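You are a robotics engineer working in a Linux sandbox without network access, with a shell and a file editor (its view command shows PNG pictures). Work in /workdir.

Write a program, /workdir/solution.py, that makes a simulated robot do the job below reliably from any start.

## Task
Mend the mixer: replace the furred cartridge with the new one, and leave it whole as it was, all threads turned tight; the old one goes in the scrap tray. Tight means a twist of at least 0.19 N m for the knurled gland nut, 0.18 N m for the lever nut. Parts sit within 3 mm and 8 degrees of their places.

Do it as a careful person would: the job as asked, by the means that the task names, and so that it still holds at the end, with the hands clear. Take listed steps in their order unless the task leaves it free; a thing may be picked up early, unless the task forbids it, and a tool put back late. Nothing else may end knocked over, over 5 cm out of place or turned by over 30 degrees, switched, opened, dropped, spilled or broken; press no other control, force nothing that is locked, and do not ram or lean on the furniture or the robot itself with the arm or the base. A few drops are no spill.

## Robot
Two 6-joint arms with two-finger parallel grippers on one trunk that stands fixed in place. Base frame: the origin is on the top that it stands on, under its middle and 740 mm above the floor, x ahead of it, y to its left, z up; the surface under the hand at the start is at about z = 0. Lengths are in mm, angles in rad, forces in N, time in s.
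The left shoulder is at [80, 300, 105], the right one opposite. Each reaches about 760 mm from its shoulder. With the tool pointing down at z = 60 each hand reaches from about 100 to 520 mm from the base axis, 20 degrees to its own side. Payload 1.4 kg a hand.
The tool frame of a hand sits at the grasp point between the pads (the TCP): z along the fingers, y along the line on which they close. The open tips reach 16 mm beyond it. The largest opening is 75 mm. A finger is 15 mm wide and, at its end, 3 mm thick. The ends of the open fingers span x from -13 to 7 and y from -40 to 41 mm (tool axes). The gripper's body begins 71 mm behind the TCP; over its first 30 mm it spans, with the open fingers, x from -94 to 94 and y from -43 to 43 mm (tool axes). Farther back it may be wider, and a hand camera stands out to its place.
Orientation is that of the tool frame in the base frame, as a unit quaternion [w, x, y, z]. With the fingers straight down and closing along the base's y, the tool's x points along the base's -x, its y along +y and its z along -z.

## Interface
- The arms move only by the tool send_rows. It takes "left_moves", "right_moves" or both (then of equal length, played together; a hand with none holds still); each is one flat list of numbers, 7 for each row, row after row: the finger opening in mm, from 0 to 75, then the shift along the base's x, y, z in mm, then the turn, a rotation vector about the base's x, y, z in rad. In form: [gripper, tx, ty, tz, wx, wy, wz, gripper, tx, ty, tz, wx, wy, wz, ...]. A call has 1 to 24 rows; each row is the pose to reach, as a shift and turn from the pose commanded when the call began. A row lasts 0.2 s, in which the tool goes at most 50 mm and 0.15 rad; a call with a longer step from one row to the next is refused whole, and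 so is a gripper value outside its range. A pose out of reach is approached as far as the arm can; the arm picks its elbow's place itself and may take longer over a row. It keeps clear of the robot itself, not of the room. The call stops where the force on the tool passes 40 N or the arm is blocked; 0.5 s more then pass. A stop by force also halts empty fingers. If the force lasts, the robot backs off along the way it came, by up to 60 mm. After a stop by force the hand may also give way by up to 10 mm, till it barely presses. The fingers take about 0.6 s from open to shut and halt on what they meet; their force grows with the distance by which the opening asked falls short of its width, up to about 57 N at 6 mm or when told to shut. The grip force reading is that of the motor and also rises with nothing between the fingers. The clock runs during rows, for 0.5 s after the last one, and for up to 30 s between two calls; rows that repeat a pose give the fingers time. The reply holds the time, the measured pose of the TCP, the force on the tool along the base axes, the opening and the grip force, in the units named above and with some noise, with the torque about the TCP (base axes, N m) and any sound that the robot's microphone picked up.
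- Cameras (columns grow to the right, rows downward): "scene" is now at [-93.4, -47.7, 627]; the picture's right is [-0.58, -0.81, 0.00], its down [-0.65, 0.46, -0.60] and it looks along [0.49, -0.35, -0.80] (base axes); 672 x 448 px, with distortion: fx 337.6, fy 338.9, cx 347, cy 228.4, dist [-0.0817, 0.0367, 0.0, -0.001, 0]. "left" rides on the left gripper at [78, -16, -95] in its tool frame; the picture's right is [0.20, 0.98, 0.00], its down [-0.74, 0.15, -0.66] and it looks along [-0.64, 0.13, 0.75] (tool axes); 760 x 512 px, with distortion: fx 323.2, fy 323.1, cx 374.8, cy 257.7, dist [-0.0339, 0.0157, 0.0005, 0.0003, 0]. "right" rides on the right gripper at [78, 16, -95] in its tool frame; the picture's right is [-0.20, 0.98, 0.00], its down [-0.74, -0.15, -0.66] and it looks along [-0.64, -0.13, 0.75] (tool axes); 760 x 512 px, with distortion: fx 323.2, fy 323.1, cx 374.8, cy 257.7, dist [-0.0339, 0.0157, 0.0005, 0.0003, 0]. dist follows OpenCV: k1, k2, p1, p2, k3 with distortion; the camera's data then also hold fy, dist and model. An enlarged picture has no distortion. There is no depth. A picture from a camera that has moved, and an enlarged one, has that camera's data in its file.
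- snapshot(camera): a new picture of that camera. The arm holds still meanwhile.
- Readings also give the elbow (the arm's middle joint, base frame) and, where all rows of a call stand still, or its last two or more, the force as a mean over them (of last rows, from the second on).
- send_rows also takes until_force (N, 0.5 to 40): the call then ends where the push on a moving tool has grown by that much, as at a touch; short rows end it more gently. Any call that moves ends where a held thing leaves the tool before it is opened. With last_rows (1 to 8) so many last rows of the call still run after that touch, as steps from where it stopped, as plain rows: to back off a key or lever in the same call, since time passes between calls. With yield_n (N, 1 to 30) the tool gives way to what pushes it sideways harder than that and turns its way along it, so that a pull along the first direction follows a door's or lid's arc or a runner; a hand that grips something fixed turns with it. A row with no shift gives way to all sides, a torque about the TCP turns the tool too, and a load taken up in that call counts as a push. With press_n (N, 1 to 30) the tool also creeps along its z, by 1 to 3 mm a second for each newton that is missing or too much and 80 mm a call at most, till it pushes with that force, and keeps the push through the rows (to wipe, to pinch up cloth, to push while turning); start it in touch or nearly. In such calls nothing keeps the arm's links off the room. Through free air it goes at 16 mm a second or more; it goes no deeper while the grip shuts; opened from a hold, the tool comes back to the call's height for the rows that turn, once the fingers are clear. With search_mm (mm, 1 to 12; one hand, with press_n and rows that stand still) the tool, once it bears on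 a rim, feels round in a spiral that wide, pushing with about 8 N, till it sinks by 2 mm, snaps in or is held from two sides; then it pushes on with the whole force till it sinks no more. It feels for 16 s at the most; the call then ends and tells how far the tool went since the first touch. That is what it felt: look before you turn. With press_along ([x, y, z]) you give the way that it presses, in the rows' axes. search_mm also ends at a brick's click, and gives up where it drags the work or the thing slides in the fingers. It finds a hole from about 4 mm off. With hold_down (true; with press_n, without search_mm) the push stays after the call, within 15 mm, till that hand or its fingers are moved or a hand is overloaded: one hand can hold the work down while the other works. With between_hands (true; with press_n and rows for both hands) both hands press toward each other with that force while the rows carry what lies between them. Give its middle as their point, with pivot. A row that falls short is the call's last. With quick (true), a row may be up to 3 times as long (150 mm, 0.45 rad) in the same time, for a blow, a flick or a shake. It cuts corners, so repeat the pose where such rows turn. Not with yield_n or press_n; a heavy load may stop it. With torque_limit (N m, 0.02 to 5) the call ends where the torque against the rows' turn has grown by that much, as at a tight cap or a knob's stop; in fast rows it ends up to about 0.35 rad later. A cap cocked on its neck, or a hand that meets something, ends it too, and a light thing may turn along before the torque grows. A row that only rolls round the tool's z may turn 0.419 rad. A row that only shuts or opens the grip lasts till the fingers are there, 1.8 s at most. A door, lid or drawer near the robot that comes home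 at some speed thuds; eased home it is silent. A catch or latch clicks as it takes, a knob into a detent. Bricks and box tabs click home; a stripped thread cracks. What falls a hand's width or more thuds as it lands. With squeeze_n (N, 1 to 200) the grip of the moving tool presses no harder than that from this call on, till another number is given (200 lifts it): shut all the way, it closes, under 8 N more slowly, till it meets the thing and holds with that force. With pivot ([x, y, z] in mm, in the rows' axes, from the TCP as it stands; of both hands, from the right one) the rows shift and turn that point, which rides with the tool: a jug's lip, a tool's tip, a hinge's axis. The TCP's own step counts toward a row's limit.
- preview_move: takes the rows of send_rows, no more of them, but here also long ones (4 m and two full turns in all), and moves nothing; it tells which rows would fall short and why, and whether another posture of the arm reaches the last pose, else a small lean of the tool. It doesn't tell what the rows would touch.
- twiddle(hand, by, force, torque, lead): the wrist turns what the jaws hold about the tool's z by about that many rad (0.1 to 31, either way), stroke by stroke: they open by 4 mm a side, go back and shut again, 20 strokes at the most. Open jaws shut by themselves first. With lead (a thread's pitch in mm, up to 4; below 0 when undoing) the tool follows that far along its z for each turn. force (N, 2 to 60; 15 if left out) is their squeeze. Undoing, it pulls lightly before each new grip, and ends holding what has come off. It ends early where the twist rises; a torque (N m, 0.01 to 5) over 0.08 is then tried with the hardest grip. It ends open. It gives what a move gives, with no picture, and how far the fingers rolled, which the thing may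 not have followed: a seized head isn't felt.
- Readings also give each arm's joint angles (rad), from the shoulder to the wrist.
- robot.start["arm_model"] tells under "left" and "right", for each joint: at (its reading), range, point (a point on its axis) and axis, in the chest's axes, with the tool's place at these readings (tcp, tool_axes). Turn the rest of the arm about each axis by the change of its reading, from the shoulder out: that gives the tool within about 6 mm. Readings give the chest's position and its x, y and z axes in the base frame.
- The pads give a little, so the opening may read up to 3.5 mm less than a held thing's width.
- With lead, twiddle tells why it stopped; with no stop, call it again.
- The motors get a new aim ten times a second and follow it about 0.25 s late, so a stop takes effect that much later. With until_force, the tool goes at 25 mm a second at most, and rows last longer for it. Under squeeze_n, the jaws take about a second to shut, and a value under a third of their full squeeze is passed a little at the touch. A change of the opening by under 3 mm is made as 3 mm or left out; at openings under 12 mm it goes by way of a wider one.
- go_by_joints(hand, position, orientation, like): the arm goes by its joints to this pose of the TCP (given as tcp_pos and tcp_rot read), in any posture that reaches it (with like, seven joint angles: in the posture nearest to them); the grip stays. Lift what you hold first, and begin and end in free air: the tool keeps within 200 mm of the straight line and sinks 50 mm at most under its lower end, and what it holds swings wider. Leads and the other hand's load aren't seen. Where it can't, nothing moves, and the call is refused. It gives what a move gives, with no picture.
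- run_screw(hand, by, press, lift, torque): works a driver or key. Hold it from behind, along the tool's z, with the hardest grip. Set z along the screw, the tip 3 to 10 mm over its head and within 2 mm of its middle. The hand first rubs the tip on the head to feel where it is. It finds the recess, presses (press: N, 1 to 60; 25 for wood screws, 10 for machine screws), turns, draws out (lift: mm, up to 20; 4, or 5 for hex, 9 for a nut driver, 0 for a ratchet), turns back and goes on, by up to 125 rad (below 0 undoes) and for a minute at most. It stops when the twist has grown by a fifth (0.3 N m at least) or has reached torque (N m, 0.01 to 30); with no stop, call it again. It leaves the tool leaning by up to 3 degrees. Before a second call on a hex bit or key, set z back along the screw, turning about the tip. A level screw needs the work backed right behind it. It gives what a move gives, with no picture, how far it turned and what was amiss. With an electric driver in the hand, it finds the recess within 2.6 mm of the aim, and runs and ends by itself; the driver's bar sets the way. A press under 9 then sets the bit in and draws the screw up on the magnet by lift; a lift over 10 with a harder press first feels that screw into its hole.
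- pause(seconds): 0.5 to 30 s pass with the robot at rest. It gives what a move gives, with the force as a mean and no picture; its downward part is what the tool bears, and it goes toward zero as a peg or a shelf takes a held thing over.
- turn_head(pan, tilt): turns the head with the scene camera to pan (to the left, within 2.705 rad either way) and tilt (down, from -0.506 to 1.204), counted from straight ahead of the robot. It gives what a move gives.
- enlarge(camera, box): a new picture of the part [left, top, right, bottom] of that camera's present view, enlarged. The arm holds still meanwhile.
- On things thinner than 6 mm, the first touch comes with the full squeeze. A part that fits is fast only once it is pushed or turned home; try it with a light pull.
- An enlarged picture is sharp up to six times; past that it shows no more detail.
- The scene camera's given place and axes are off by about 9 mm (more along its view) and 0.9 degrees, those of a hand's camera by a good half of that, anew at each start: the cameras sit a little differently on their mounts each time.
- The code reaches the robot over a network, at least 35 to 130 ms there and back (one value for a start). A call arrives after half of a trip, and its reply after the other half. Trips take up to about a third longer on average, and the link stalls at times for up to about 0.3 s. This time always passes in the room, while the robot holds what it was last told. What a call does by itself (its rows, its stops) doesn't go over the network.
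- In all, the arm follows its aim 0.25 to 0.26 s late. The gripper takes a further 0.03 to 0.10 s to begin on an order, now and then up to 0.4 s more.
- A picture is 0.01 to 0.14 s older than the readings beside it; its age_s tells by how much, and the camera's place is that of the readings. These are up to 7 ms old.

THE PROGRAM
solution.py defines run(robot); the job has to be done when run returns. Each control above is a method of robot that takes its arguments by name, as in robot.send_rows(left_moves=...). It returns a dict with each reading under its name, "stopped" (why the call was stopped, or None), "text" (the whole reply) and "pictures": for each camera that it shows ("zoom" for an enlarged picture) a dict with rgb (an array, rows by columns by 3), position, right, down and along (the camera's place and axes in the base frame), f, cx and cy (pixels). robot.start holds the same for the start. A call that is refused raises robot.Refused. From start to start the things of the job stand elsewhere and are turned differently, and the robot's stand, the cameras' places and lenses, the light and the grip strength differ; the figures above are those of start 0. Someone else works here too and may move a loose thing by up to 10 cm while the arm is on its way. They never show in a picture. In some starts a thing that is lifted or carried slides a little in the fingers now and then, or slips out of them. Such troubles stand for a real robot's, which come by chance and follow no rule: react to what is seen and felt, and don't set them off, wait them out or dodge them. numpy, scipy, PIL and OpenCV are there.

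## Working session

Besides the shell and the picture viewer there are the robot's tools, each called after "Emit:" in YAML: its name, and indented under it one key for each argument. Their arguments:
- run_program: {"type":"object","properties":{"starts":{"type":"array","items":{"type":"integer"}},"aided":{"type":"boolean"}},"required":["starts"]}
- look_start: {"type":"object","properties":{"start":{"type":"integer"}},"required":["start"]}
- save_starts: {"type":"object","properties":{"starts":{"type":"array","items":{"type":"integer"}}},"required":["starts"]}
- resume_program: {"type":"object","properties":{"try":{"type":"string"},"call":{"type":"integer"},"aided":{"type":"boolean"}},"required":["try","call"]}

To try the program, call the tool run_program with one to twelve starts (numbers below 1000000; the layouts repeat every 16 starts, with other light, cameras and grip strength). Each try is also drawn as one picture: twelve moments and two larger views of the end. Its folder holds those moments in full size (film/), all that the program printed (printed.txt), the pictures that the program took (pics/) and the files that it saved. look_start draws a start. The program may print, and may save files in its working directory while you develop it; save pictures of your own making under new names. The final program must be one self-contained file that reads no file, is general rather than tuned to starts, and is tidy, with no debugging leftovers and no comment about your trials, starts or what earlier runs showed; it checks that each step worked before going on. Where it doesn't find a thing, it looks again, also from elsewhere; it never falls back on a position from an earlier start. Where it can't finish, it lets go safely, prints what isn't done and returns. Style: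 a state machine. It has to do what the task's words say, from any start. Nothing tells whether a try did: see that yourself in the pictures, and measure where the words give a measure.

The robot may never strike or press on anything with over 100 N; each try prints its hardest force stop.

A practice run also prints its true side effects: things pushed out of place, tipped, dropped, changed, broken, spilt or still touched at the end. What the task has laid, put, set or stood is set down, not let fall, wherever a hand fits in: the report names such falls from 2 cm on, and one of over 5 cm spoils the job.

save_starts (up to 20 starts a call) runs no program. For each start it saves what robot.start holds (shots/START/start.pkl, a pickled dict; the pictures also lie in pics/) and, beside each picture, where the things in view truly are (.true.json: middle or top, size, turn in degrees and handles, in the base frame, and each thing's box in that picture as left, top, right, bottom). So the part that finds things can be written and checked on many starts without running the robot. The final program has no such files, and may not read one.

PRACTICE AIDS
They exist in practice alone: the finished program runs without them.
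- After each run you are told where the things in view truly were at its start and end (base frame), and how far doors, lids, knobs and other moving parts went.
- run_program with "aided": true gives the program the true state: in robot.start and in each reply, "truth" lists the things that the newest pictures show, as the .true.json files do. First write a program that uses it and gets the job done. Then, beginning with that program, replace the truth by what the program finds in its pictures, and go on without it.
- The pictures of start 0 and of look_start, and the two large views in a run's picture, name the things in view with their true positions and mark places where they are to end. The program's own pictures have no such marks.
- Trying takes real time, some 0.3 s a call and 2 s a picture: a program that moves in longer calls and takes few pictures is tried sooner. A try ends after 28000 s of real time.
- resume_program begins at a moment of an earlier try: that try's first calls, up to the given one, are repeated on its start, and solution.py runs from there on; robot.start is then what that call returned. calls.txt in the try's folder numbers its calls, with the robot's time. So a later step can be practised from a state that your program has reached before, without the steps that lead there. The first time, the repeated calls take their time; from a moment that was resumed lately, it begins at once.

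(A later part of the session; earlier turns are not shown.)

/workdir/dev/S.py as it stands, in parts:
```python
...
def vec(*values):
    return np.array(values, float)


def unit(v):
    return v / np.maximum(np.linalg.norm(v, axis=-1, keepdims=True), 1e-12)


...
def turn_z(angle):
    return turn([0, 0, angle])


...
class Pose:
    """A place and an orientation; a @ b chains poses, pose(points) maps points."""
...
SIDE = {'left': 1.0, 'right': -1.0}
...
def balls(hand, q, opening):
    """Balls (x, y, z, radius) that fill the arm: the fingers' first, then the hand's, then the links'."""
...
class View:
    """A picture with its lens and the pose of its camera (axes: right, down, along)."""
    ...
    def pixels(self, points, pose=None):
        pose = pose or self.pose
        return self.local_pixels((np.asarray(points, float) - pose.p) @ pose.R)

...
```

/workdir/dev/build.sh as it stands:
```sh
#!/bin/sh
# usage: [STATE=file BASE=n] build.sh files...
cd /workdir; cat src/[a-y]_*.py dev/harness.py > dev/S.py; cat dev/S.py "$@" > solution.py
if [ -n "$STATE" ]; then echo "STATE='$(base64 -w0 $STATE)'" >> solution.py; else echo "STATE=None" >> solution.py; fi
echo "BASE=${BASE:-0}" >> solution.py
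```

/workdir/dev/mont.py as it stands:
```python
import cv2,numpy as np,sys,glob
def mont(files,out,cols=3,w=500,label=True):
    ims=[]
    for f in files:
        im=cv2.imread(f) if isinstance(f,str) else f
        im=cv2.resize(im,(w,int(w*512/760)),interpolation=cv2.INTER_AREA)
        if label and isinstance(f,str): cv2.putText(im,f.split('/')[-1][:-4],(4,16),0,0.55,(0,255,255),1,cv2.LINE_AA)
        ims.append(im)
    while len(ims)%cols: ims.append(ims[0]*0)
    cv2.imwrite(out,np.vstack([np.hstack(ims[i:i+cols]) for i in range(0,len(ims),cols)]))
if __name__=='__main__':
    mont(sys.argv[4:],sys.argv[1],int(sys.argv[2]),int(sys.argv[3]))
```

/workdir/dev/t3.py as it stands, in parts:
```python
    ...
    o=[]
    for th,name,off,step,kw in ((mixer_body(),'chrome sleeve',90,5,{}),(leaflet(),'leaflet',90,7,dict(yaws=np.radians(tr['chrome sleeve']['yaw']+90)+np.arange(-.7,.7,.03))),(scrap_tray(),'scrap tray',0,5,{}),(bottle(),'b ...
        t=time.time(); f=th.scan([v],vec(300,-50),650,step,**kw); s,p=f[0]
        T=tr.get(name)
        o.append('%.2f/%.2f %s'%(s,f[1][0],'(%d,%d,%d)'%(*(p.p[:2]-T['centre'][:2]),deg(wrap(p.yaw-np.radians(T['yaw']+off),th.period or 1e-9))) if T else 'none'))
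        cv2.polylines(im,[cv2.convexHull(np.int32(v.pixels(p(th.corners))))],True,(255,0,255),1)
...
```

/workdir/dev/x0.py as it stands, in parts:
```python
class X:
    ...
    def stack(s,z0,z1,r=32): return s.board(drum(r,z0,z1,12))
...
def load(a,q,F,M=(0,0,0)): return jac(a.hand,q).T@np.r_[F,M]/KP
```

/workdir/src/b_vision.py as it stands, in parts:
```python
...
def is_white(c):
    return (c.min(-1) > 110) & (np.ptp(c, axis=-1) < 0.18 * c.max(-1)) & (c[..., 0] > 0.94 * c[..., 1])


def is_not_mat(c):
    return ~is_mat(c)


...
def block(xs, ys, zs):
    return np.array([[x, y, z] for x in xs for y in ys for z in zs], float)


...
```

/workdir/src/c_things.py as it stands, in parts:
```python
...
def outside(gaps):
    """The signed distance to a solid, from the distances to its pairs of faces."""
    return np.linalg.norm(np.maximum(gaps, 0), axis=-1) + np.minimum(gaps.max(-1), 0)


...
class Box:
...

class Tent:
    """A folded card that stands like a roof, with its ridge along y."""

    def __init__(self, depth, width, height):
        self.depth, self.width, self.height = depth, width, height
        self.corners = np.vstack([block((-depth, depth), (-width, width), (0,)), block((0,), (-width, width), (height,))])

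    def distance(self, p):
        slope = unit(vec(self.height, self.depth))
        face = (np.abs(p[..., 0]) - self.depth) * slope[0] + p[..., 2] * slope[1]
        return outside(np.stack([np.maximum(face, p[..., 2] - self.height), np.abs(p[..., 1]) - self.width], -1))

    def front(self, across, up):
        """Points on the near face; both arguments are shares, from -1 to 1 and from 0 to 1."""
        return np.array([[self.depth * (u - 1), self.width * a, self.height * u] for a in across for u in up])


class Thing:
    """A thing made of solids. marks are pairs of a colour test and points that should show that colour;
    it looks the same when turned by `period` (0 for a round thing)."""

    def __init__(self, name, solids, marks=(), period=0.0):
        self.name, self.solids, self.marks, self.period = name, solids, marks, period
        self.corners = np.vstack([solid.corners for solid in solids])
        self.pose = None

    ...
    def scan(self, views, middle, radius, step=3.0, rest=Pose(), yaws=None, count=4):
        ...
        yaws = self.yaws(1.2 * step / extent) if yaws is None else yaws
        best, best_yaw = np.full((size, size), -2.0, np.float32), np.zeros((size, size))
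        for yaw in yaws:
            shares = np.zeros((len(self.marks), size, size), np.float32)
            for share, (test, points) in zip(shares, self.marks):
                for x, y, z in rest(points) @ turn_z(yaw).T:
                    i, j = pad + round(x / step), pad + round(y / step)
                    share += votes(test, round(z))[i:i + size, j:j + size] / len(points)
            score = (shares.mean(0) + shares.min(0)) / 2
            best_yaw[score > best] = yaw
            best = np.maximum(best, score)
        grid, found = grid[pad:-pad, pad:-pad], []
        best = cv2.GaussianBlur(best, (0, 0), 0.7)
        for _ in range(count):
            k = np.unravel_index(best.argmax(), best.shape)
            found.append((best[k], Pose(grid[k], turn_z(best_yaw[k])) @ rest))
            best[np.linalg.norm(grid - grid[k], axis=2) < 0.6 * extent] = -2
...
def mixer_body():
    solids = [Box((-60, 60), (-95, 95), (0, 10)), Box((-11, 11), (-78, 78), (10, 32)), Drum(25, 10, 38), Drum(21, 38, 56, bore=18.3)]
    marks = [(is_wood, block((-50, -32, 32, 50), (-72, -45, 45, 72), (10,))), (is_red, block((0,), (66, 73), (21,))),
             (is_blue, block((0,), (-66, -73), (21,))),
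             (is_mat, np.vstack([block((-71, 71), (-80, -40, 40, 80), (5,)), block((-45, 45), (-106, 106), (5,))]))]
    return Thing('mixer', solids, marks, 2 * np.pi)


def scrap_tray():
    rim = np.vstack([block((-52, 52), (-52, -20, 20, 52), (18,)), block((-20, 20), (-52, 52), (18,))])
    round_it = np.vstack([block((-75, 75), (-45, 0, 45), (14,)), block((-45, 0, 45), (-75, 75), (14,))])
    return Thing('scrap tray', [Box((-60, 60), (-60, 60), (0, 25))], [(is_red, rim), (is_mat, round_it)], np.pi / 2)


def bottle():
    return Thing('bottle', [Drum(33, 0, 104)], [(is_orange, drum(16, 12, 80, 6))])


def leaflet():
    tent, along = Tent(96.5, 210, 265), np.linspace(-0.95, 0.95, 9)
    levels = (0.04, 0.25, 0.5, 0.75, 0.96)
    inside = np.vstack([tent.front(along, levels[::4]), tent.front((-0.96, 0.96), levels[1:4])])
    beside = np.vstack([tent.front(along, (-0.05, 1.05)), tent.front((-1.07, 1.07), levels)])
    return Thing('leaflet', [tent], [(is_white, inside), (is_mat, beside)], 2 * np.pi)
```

View /tmp/m.png

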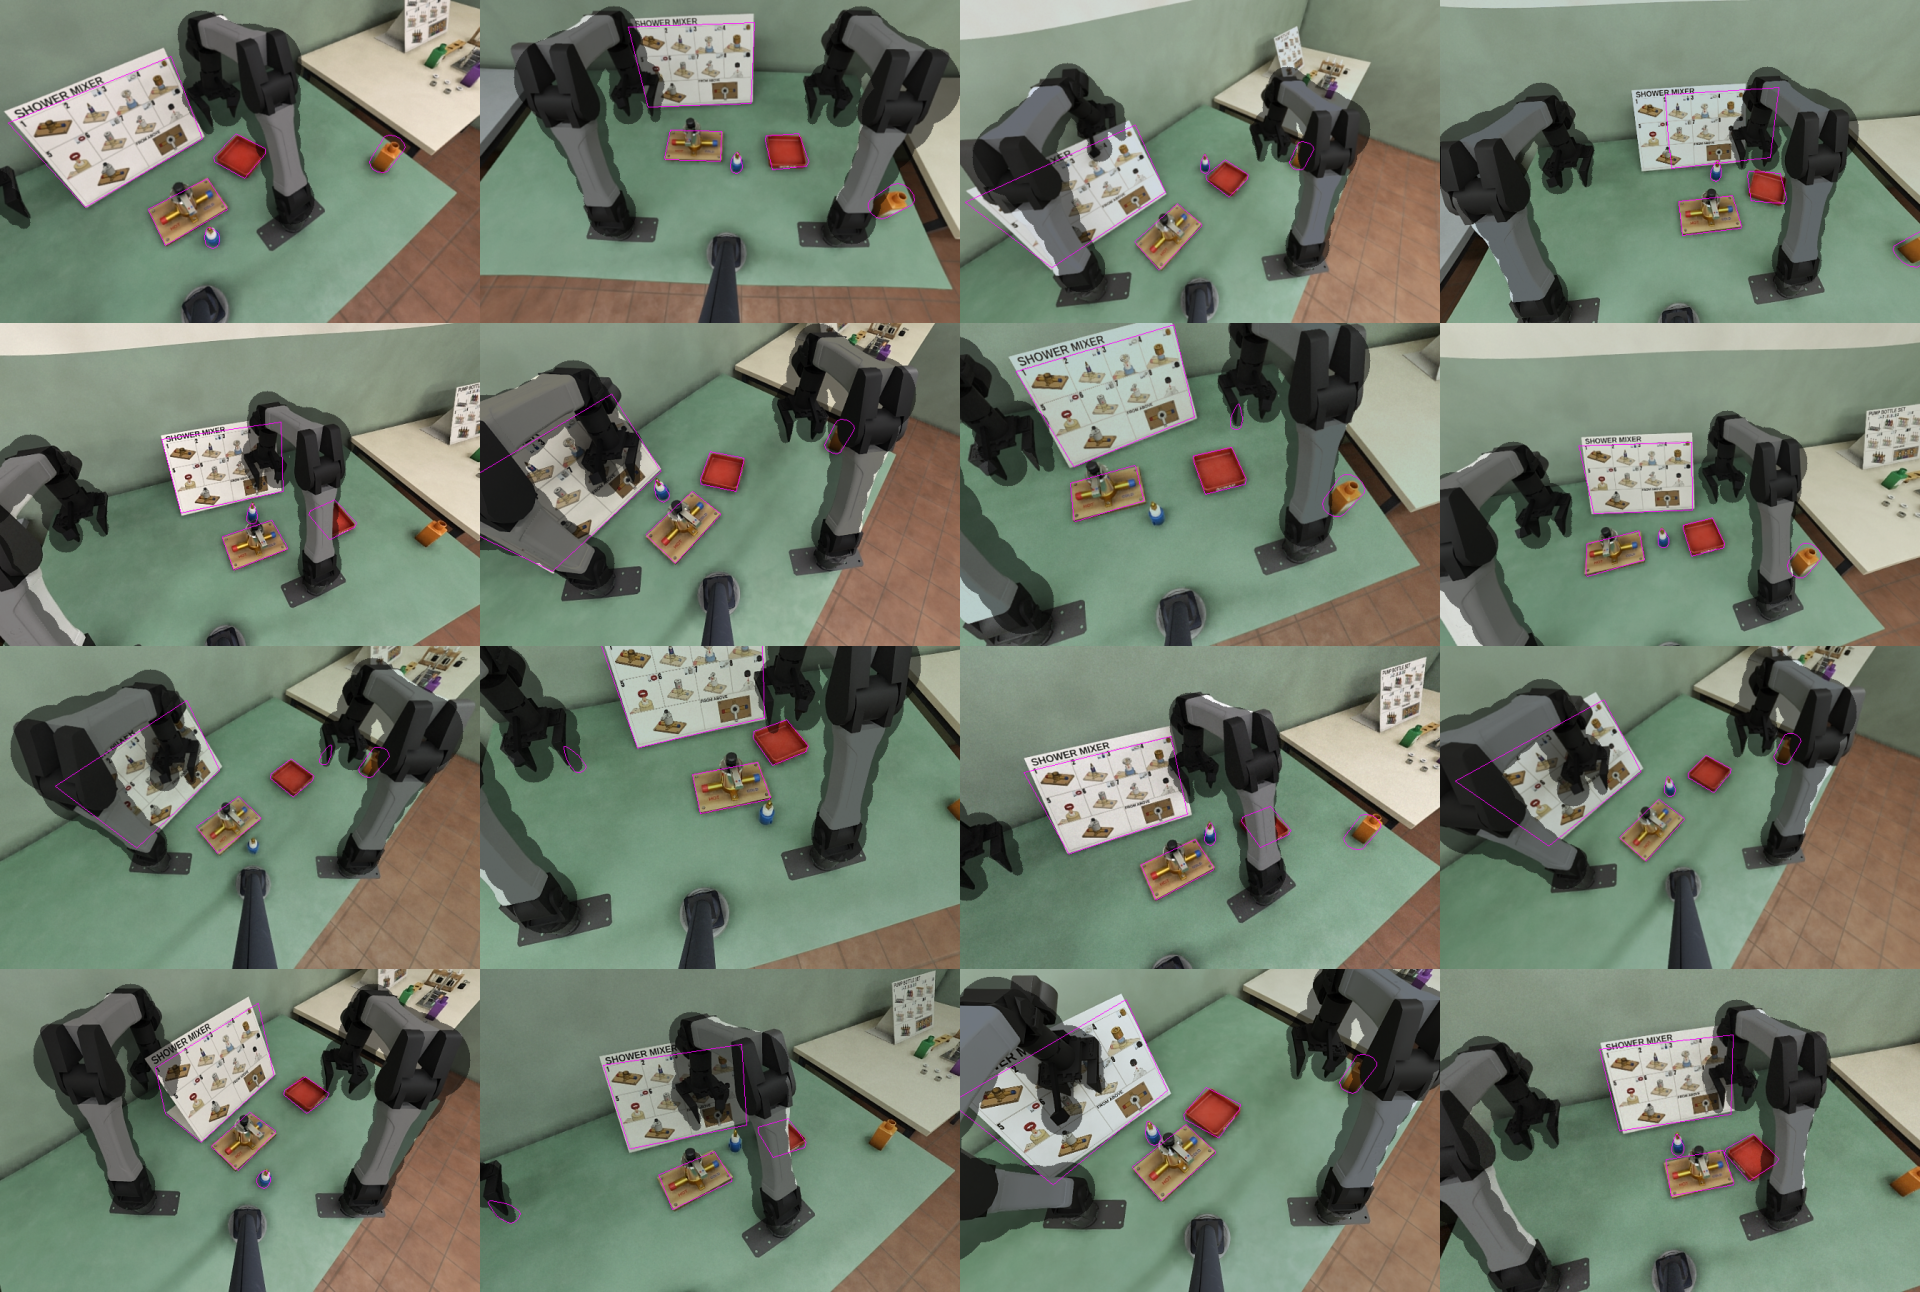

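```bash
cd /workdir; cat > dev/t4.py <<'EOF'
import sys; sys.path.insert(0,'dev')
from S import *
import json
from mont import mont
ims=[]
for i in (0,7,12,10,6,2):
    st=pickle.load(open('shots/%d/start.pkl'%i,'rb')); tr={t['name']:t for t in json.load(open('shots/%d/pics/000_scene.true.json'%i))['things'] if 'centre' in t}
    v=View(st['pictures']['scene']); T=tr['leaflet']; P=Pose(T['centre'][:2]+[0],turn_z(np.radians(T['yaw']+90)))
    print(T)
    k=3; im=cv2.resize(v.image.astype(np.uint8),None,fx=k,fy=k,interpolation=cv2.INTER_CUBIC)
    for x,c in ((0,(255,0,255)),(38,(0,0,255)),(96.5,(255,0,0))):
        cv2.polylines(im,[np.int32(v.pixels(P([[x,-210,265],[x,210,265]]))*k)],True,c,1)
    cv2.polylines(im,[np.int32(v.pixels(P([[-96.5,-210,0],[-96.5,210,0],[96.5,210,0],[96.5,-210,0]]))*k)],True,(255,0,255),1)
    c=v.pixels(P([0,0,120]))*k; x0,y0=int(max(c[0]-480,0)),int(max(c[1]-330,0))
    ims.append(im[y0:y0+660,x0:x0+980,::-1])
mont(ims,'/tmp/m.png',3,640)
EOF
python3 dev/t4.py
```

```text
{'name': 'leaflet', 'centre': [544.0, -32.0, 133.0], 'size': [420.0, 193.0, 265.0], 'yaw': -84.0, 'tilt': 0, 'foot_top_z': [0.0, 265.0], 'box': [5, 65, 287, 289]}
{'name': 'leaflet', 'centre': [606.0, -11.0, 133.0], 'size': [420.0, 193.0, 265.0], 'yaw': -100.0, 'tilt': 0, 'foot_top_z': [0.0, 265.0], 'box': [197, 152, 356, 266]}
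{'name': 'leaflet', 'centre': [484.0, 98.0, 133.0], 'size': [420.0, 193.0, 265.0], 'yaw': -39.0, 'tilt': 0, 'foot_top_z': [0.0, 265.0], 'box': [201, 38, 386, 240]}
{'name': 'leaflet', 'centre': [532.0, -68.0, 133.0], 'size': [420.0, 193.0, 265.0], 'yaw': -98.0, 'tilt': 0, 'foot_top_z': [0.0, 265.0], 'box': [90, 110, 325, 289]}
{'name': 'leaflet', 'centre': [606.0, 35.0, 133.0], 'size': [420.0, 193.0, 265.0], 'yaw': -78.0, 'tilt': 0, 'foot_top_z': [0.0, 265.0], 'box': [67, -8, 333, 202]}
{'name': 'leaflet', 'centre': [320.0, 329.0, 133.0], 'size': [420.0, 193.0, 265.0], 'yaw': -55.0, 'tilt': 0, 'foot_top_z': [0.0, 265.0], 'box': [3, 167, 290, 379]}
```

View /tmp/m.png

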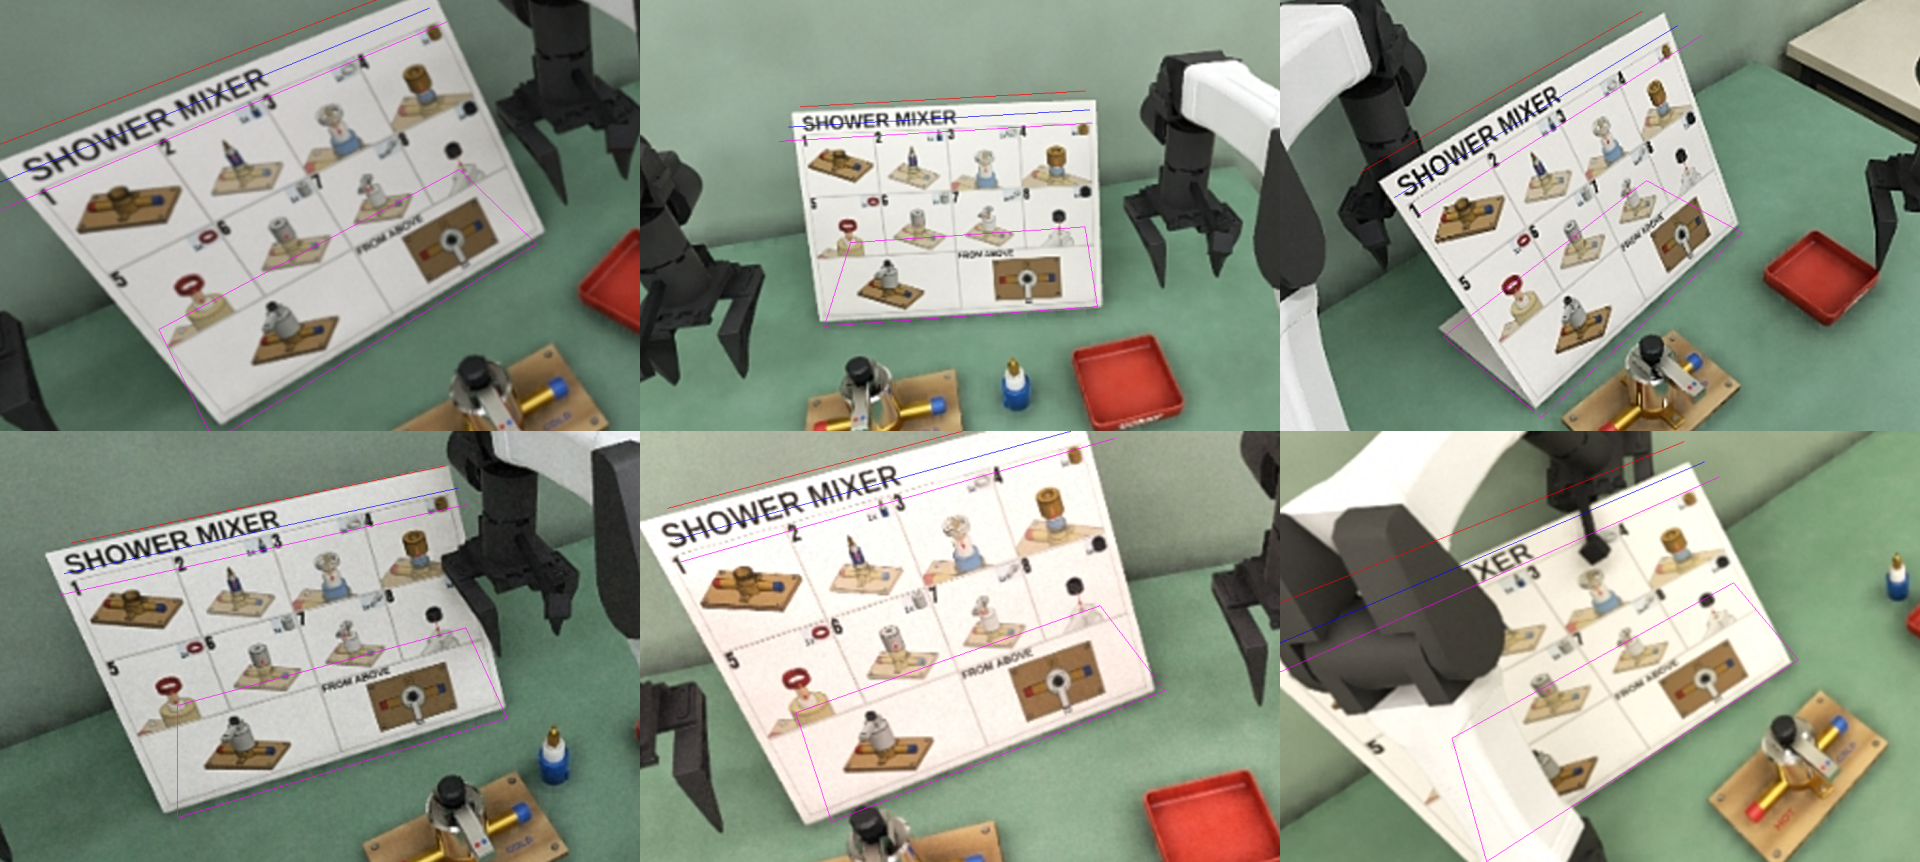

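```bash
cd /workdir; python3 - <<'EOF'
s=open('src/c_things.py').read()
a=s.index("class Tent:"); b=s.index("class Thing:")
s=s[:a]+'''class Easel:
    """A sheet that stands on its lower edge, along y, and leans back toward x."""

    def __init__(self, lean, width, height):
        self.lean, self.width, self.height = lean, width, height
        self.corners = self.face((-1, 1), (0, 1))

    def face(self, across, up):
        """Points on the sheet; both arguments are shares, from -1 to 1 and from 0 to 1."""
        return np.array([[self.lean * u, self.width * a, self.height * u] for a in across for u in up], float)

    def distance(self, p):
        front = p @ unit(vec(-self.height, 0, self.lean))
        return outside(np.stack([front, p[..., 0] - self.lean, np.abs(p[..., 1]) - self.width], -1))


'''+s[b:]
a=s.index("def leaflet():")
s=s[:a]+'''def leaflet():
    sheet, along, levels = Easel(139, 210, 265), np.linspace(-0.95, 0.95, 9), (0.1, 0.3, 0.5, 0.7, 0.9)
    inside = np.vstack([sheet.face(along, (0.05, 0.3, 0.87)), sheet.face((-0.95, 0.95), levels)])
    marks = [(is_white, inside), (is_mat, sheet.face(along, (-0.05, 1.06))), (is_not_white, sheet.face((-1.07, 1.07), levels))]
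    return Thing('leaflet', [sheet, Box((0, 193), (-210, 210), (0, 4))], marks, 2 * np.pi)
'''
a=s.index("    marks = [(is_wood, block"); b=s.index("def scrap_tray")
s=s[:a]+'''    marks = [(is_wood, block((-52, -34, 34, 52), (-86, -66, -44, 44, 66, 86), (10,))),
             (is_mat, np.vstack([block((-70, 70), (-85, -55, 55, 85), (5,)), block((-45, 0, 45), (-105, 105), (5,))]))]
    return Thing('mixer', solids, marks, np.pi)


'''+s[b:]
s=s.replace("score = (shares.mean(0) + shares.min(0)) / 2","score = 0.7 * shares.mean(0) + 0.3 * shares.min(0)")
open('src/c_things.py','w').write(s)
s=open('src/b_vision.py').read()
s=s.replace("def is_not_mat(c):","def is_not_white(c):\n    return ~is_white(c)\n\n\ndef is_not_mat(c):")
open('src/b_vision.py','w').write(s)
s=open('dev/t3.py').read()
s=s.replace("        o.append(","""        if T and name=='leaflet':
            T['centre'][:2]=(vec(*T['centre'])-96.5*turn_z(np.radians(T['yaw']+90))[:,0])[:2].tolist()
            tp=Pose(T['centre'][:2]+[0],turn_z(np.radians(T['yaw']+90)))
            for h in SIDE:
                b=balls(h,np.array(st[h+'_joint angles'])[[0,1,3,4,5,6]],75); d=th.distance(b[:,:3],tp)-b[:,3]; o.append('%d@%d'%(d.min(),d.argmin()))
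        o.append(""")
s=s.replace(",(bottle(),'body wash bottle',0,6,{})","")
open('dev/t3.py','w').write(s)
EOF
dev/build.sh; python3 dev/t3.py
```

```text
0 0.89/0.26 (10,-10,0) | 72@15 | 79@7 | 0.81/0.30 (12,-7,-3) | 0.74/0.26 (12,-13,-1) | 0.28/0.11 (0,-7,-14)
1 0.83/0.29 (15,15,0) | 129@7 | 232@7 | 0.66/0.37 (14,10,2) | 0.83/0.23 (15,5,8) | 0.25/0.12 (10,11,33)
2 0.89/0.22 (-3,5,-2) | -28@21 | 368@4 | 0.68/0.29 (-3,5,0) | 0.80/0.23 (2,13,-4) | 0.31/0.11 (-11,12,-27)
3 0.92/0.20 (-5,0,0) | 189@15 | 120@15 | 0.45/0.27 (-2,-5,0) | 0.64/0.20 (-1,4,15) | 0.23/0.11 (-8,3,-27)
4 0.89/0.30 (5,-5,0) | 214@15 | 54@15 | 0.64/0.33 (-2,7,-4) | 0.37/0.17 (5,0,4) | 0.41/0.17 (-10,3,45)
5 0.82/0.23 (-3,0,-5) | 15@7 | 424@0 | 0.43/0.25 (-3,0,0) | 0.93/0.23 (-3,-3,0) | 0.39/0.14 (-11,-1,63)
6 0.81/0.39 (0,25,0) | 74@15 | 167@7 | 0.51/0.32 (5,19,1) | 0.94/0.25 (-5,10,0) | 0.12/0.12 (240,-294,40)
7 0.85/0.25 (0,10,0) | 149@15 | 87@7 | 0.90/0.35 (6,0,-2) | 0.92/0.21 (-5,-5,0) | 0.22/0.11 (-7,-1,63)
8 0.83/0.25 (2,-10,-2) | 7@7 | 400@5 | 0.41/0.31 (0,-14,4) | 0.82/0.26 (7,-7,0) | 0.11/0.10 (369,-300,-21)
9 0.80/0.30 (15,5,0) | 163@15 | 122@7 | 0.40/0.22 (20,18,0) | 0.68/0.23 (18,4,0) | 0.11/0.10 (283,487,-27)
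10 0.76/0.31 (10,0,0) | 119@15 | 27@7 | 0.65/0.29 (24,4,0) | 0.28/0.17 (10,-25,-4) | 0.34/0.11 (2,-5,-26)
11 0.83/0.25 (7,-15,-2) | 31@7 | 378@5 | 0.49/0.33 (13,-18,2) | 0.70/0.22 (2,-17,0) | 0.15/0.12 (0,-13,11)
12 0.71/0.24 (11,6,-2) | 4@21 | 236@7 | 0.72/0.40 (2,17,-3) | 0.63/0.28 (11,4,-4) | 0.19/0.10 (6,8,24)
13 0.82/0.32 (5,-15,0) | 303@15 | 46@15 | 0.56/0.34 (15,-4,0) | 0.32/0.17 (0,-25,-13) | 0.13/0.12 (142,642,-49)
14 0.84/0.23 (-3,0,-2) | 12@0 | 374@5 | 0.66/0.25 (0,-5,3) | 0.77/0.23 (-2,1,7) | 0.24/0.10 (-10,1,-8)
15 0.89/0.20 (5,-20,0) | 170@15 | 76@15 | 0.66/0.33 (7,-11,1) | 0.61/0.17 (8,-15,-2) | 0.31/0.18 (-6,-13,-13)
```

```bash
cd /workdir; python3 - <<'EOF'
import pickle,glob,re,collections
c=collections.Counter()
for f in glob.glob('runs/*/log.pkl'):
    for n,name,kw,d in pickle.load(open(f,'rb')):
        if name in('send_rows','go_by_joints'):
            for l in d['text'].split('\n'):
                if not l.startswith(('clock','left_','right_','chest','head')): c[name[:2]+': '+re.sub(r'-?\d+\.?\d*','#',l)[:260]+'  || '+re.sub(r'-?\d+\.?\d*','#',str(d['stopped']))[:100]]+=1
for k,v in c.most_common(30): print(v,k)
print(d.keys())
EOF
```

```text
1492 se: right joints allow a turn about the tool's z of: [#, #]  || None
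156 se: left joints allow a turn about the tool's z of: [#, #]  || None
10 se: stops so far: #, the hardest at # N  || None
8 se: right hand out of reach, approached as far as the arm can: row # (row #: joint # at its end (# is at the shoulder); short by # mm and # rad)  || None
4 se: right joints allow a turn about the tool's z of: [#, #]  || stopped in row # (right hand): the force on the tool changed by as much as was asked; the commanded 
4 se: stopped in row # (right hand): the force on the tool changed by as much as was asked; the commanded pose now lies on the row's line, as far along as the tool got  || stopped in row # (right hand): the force on the tool changed by as much as was asked; the commanded 
3 se: right hand out of reach, approached as far as the arm can: row # (row #: the arm would meet the robot's body; short by # mm and # rad)  || None
1 se: right joints allow a turn about the tool's z of: [#, #]  || stopped in row # (right hand): the held thing left the tool; the commanded pose is now the measured 
1 se: stopped in row # (right hand): the held thing left the tool; the commanded pose is now the measured one  || stopped in row # (right hand): the held thing left the tool; the commanded pose is now the measured 
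1 se: right joints allow a turn about the tool's z of: [#, #]  || stopped in row # (right hand): the force on the tool passed its limit at # N (the readings are from 
1 se: stops so far: #, the hardest at # N  || stopped in row # (right hand): the force on the tool passed its limit at # N (the readings are from 
1 se: stopped in row # (right hand): the force on the tool passed its limit at # N (the readings are from after the stop); the commanded pose is now the measured one  || stopped in row # (right hand): the force on the tool passed its limit at # N (the readings are from 
dict_keys(['stopped', 'text', '3.36 times; it has an f, cx and cy of its own', 'truth', 'pictures'])
```

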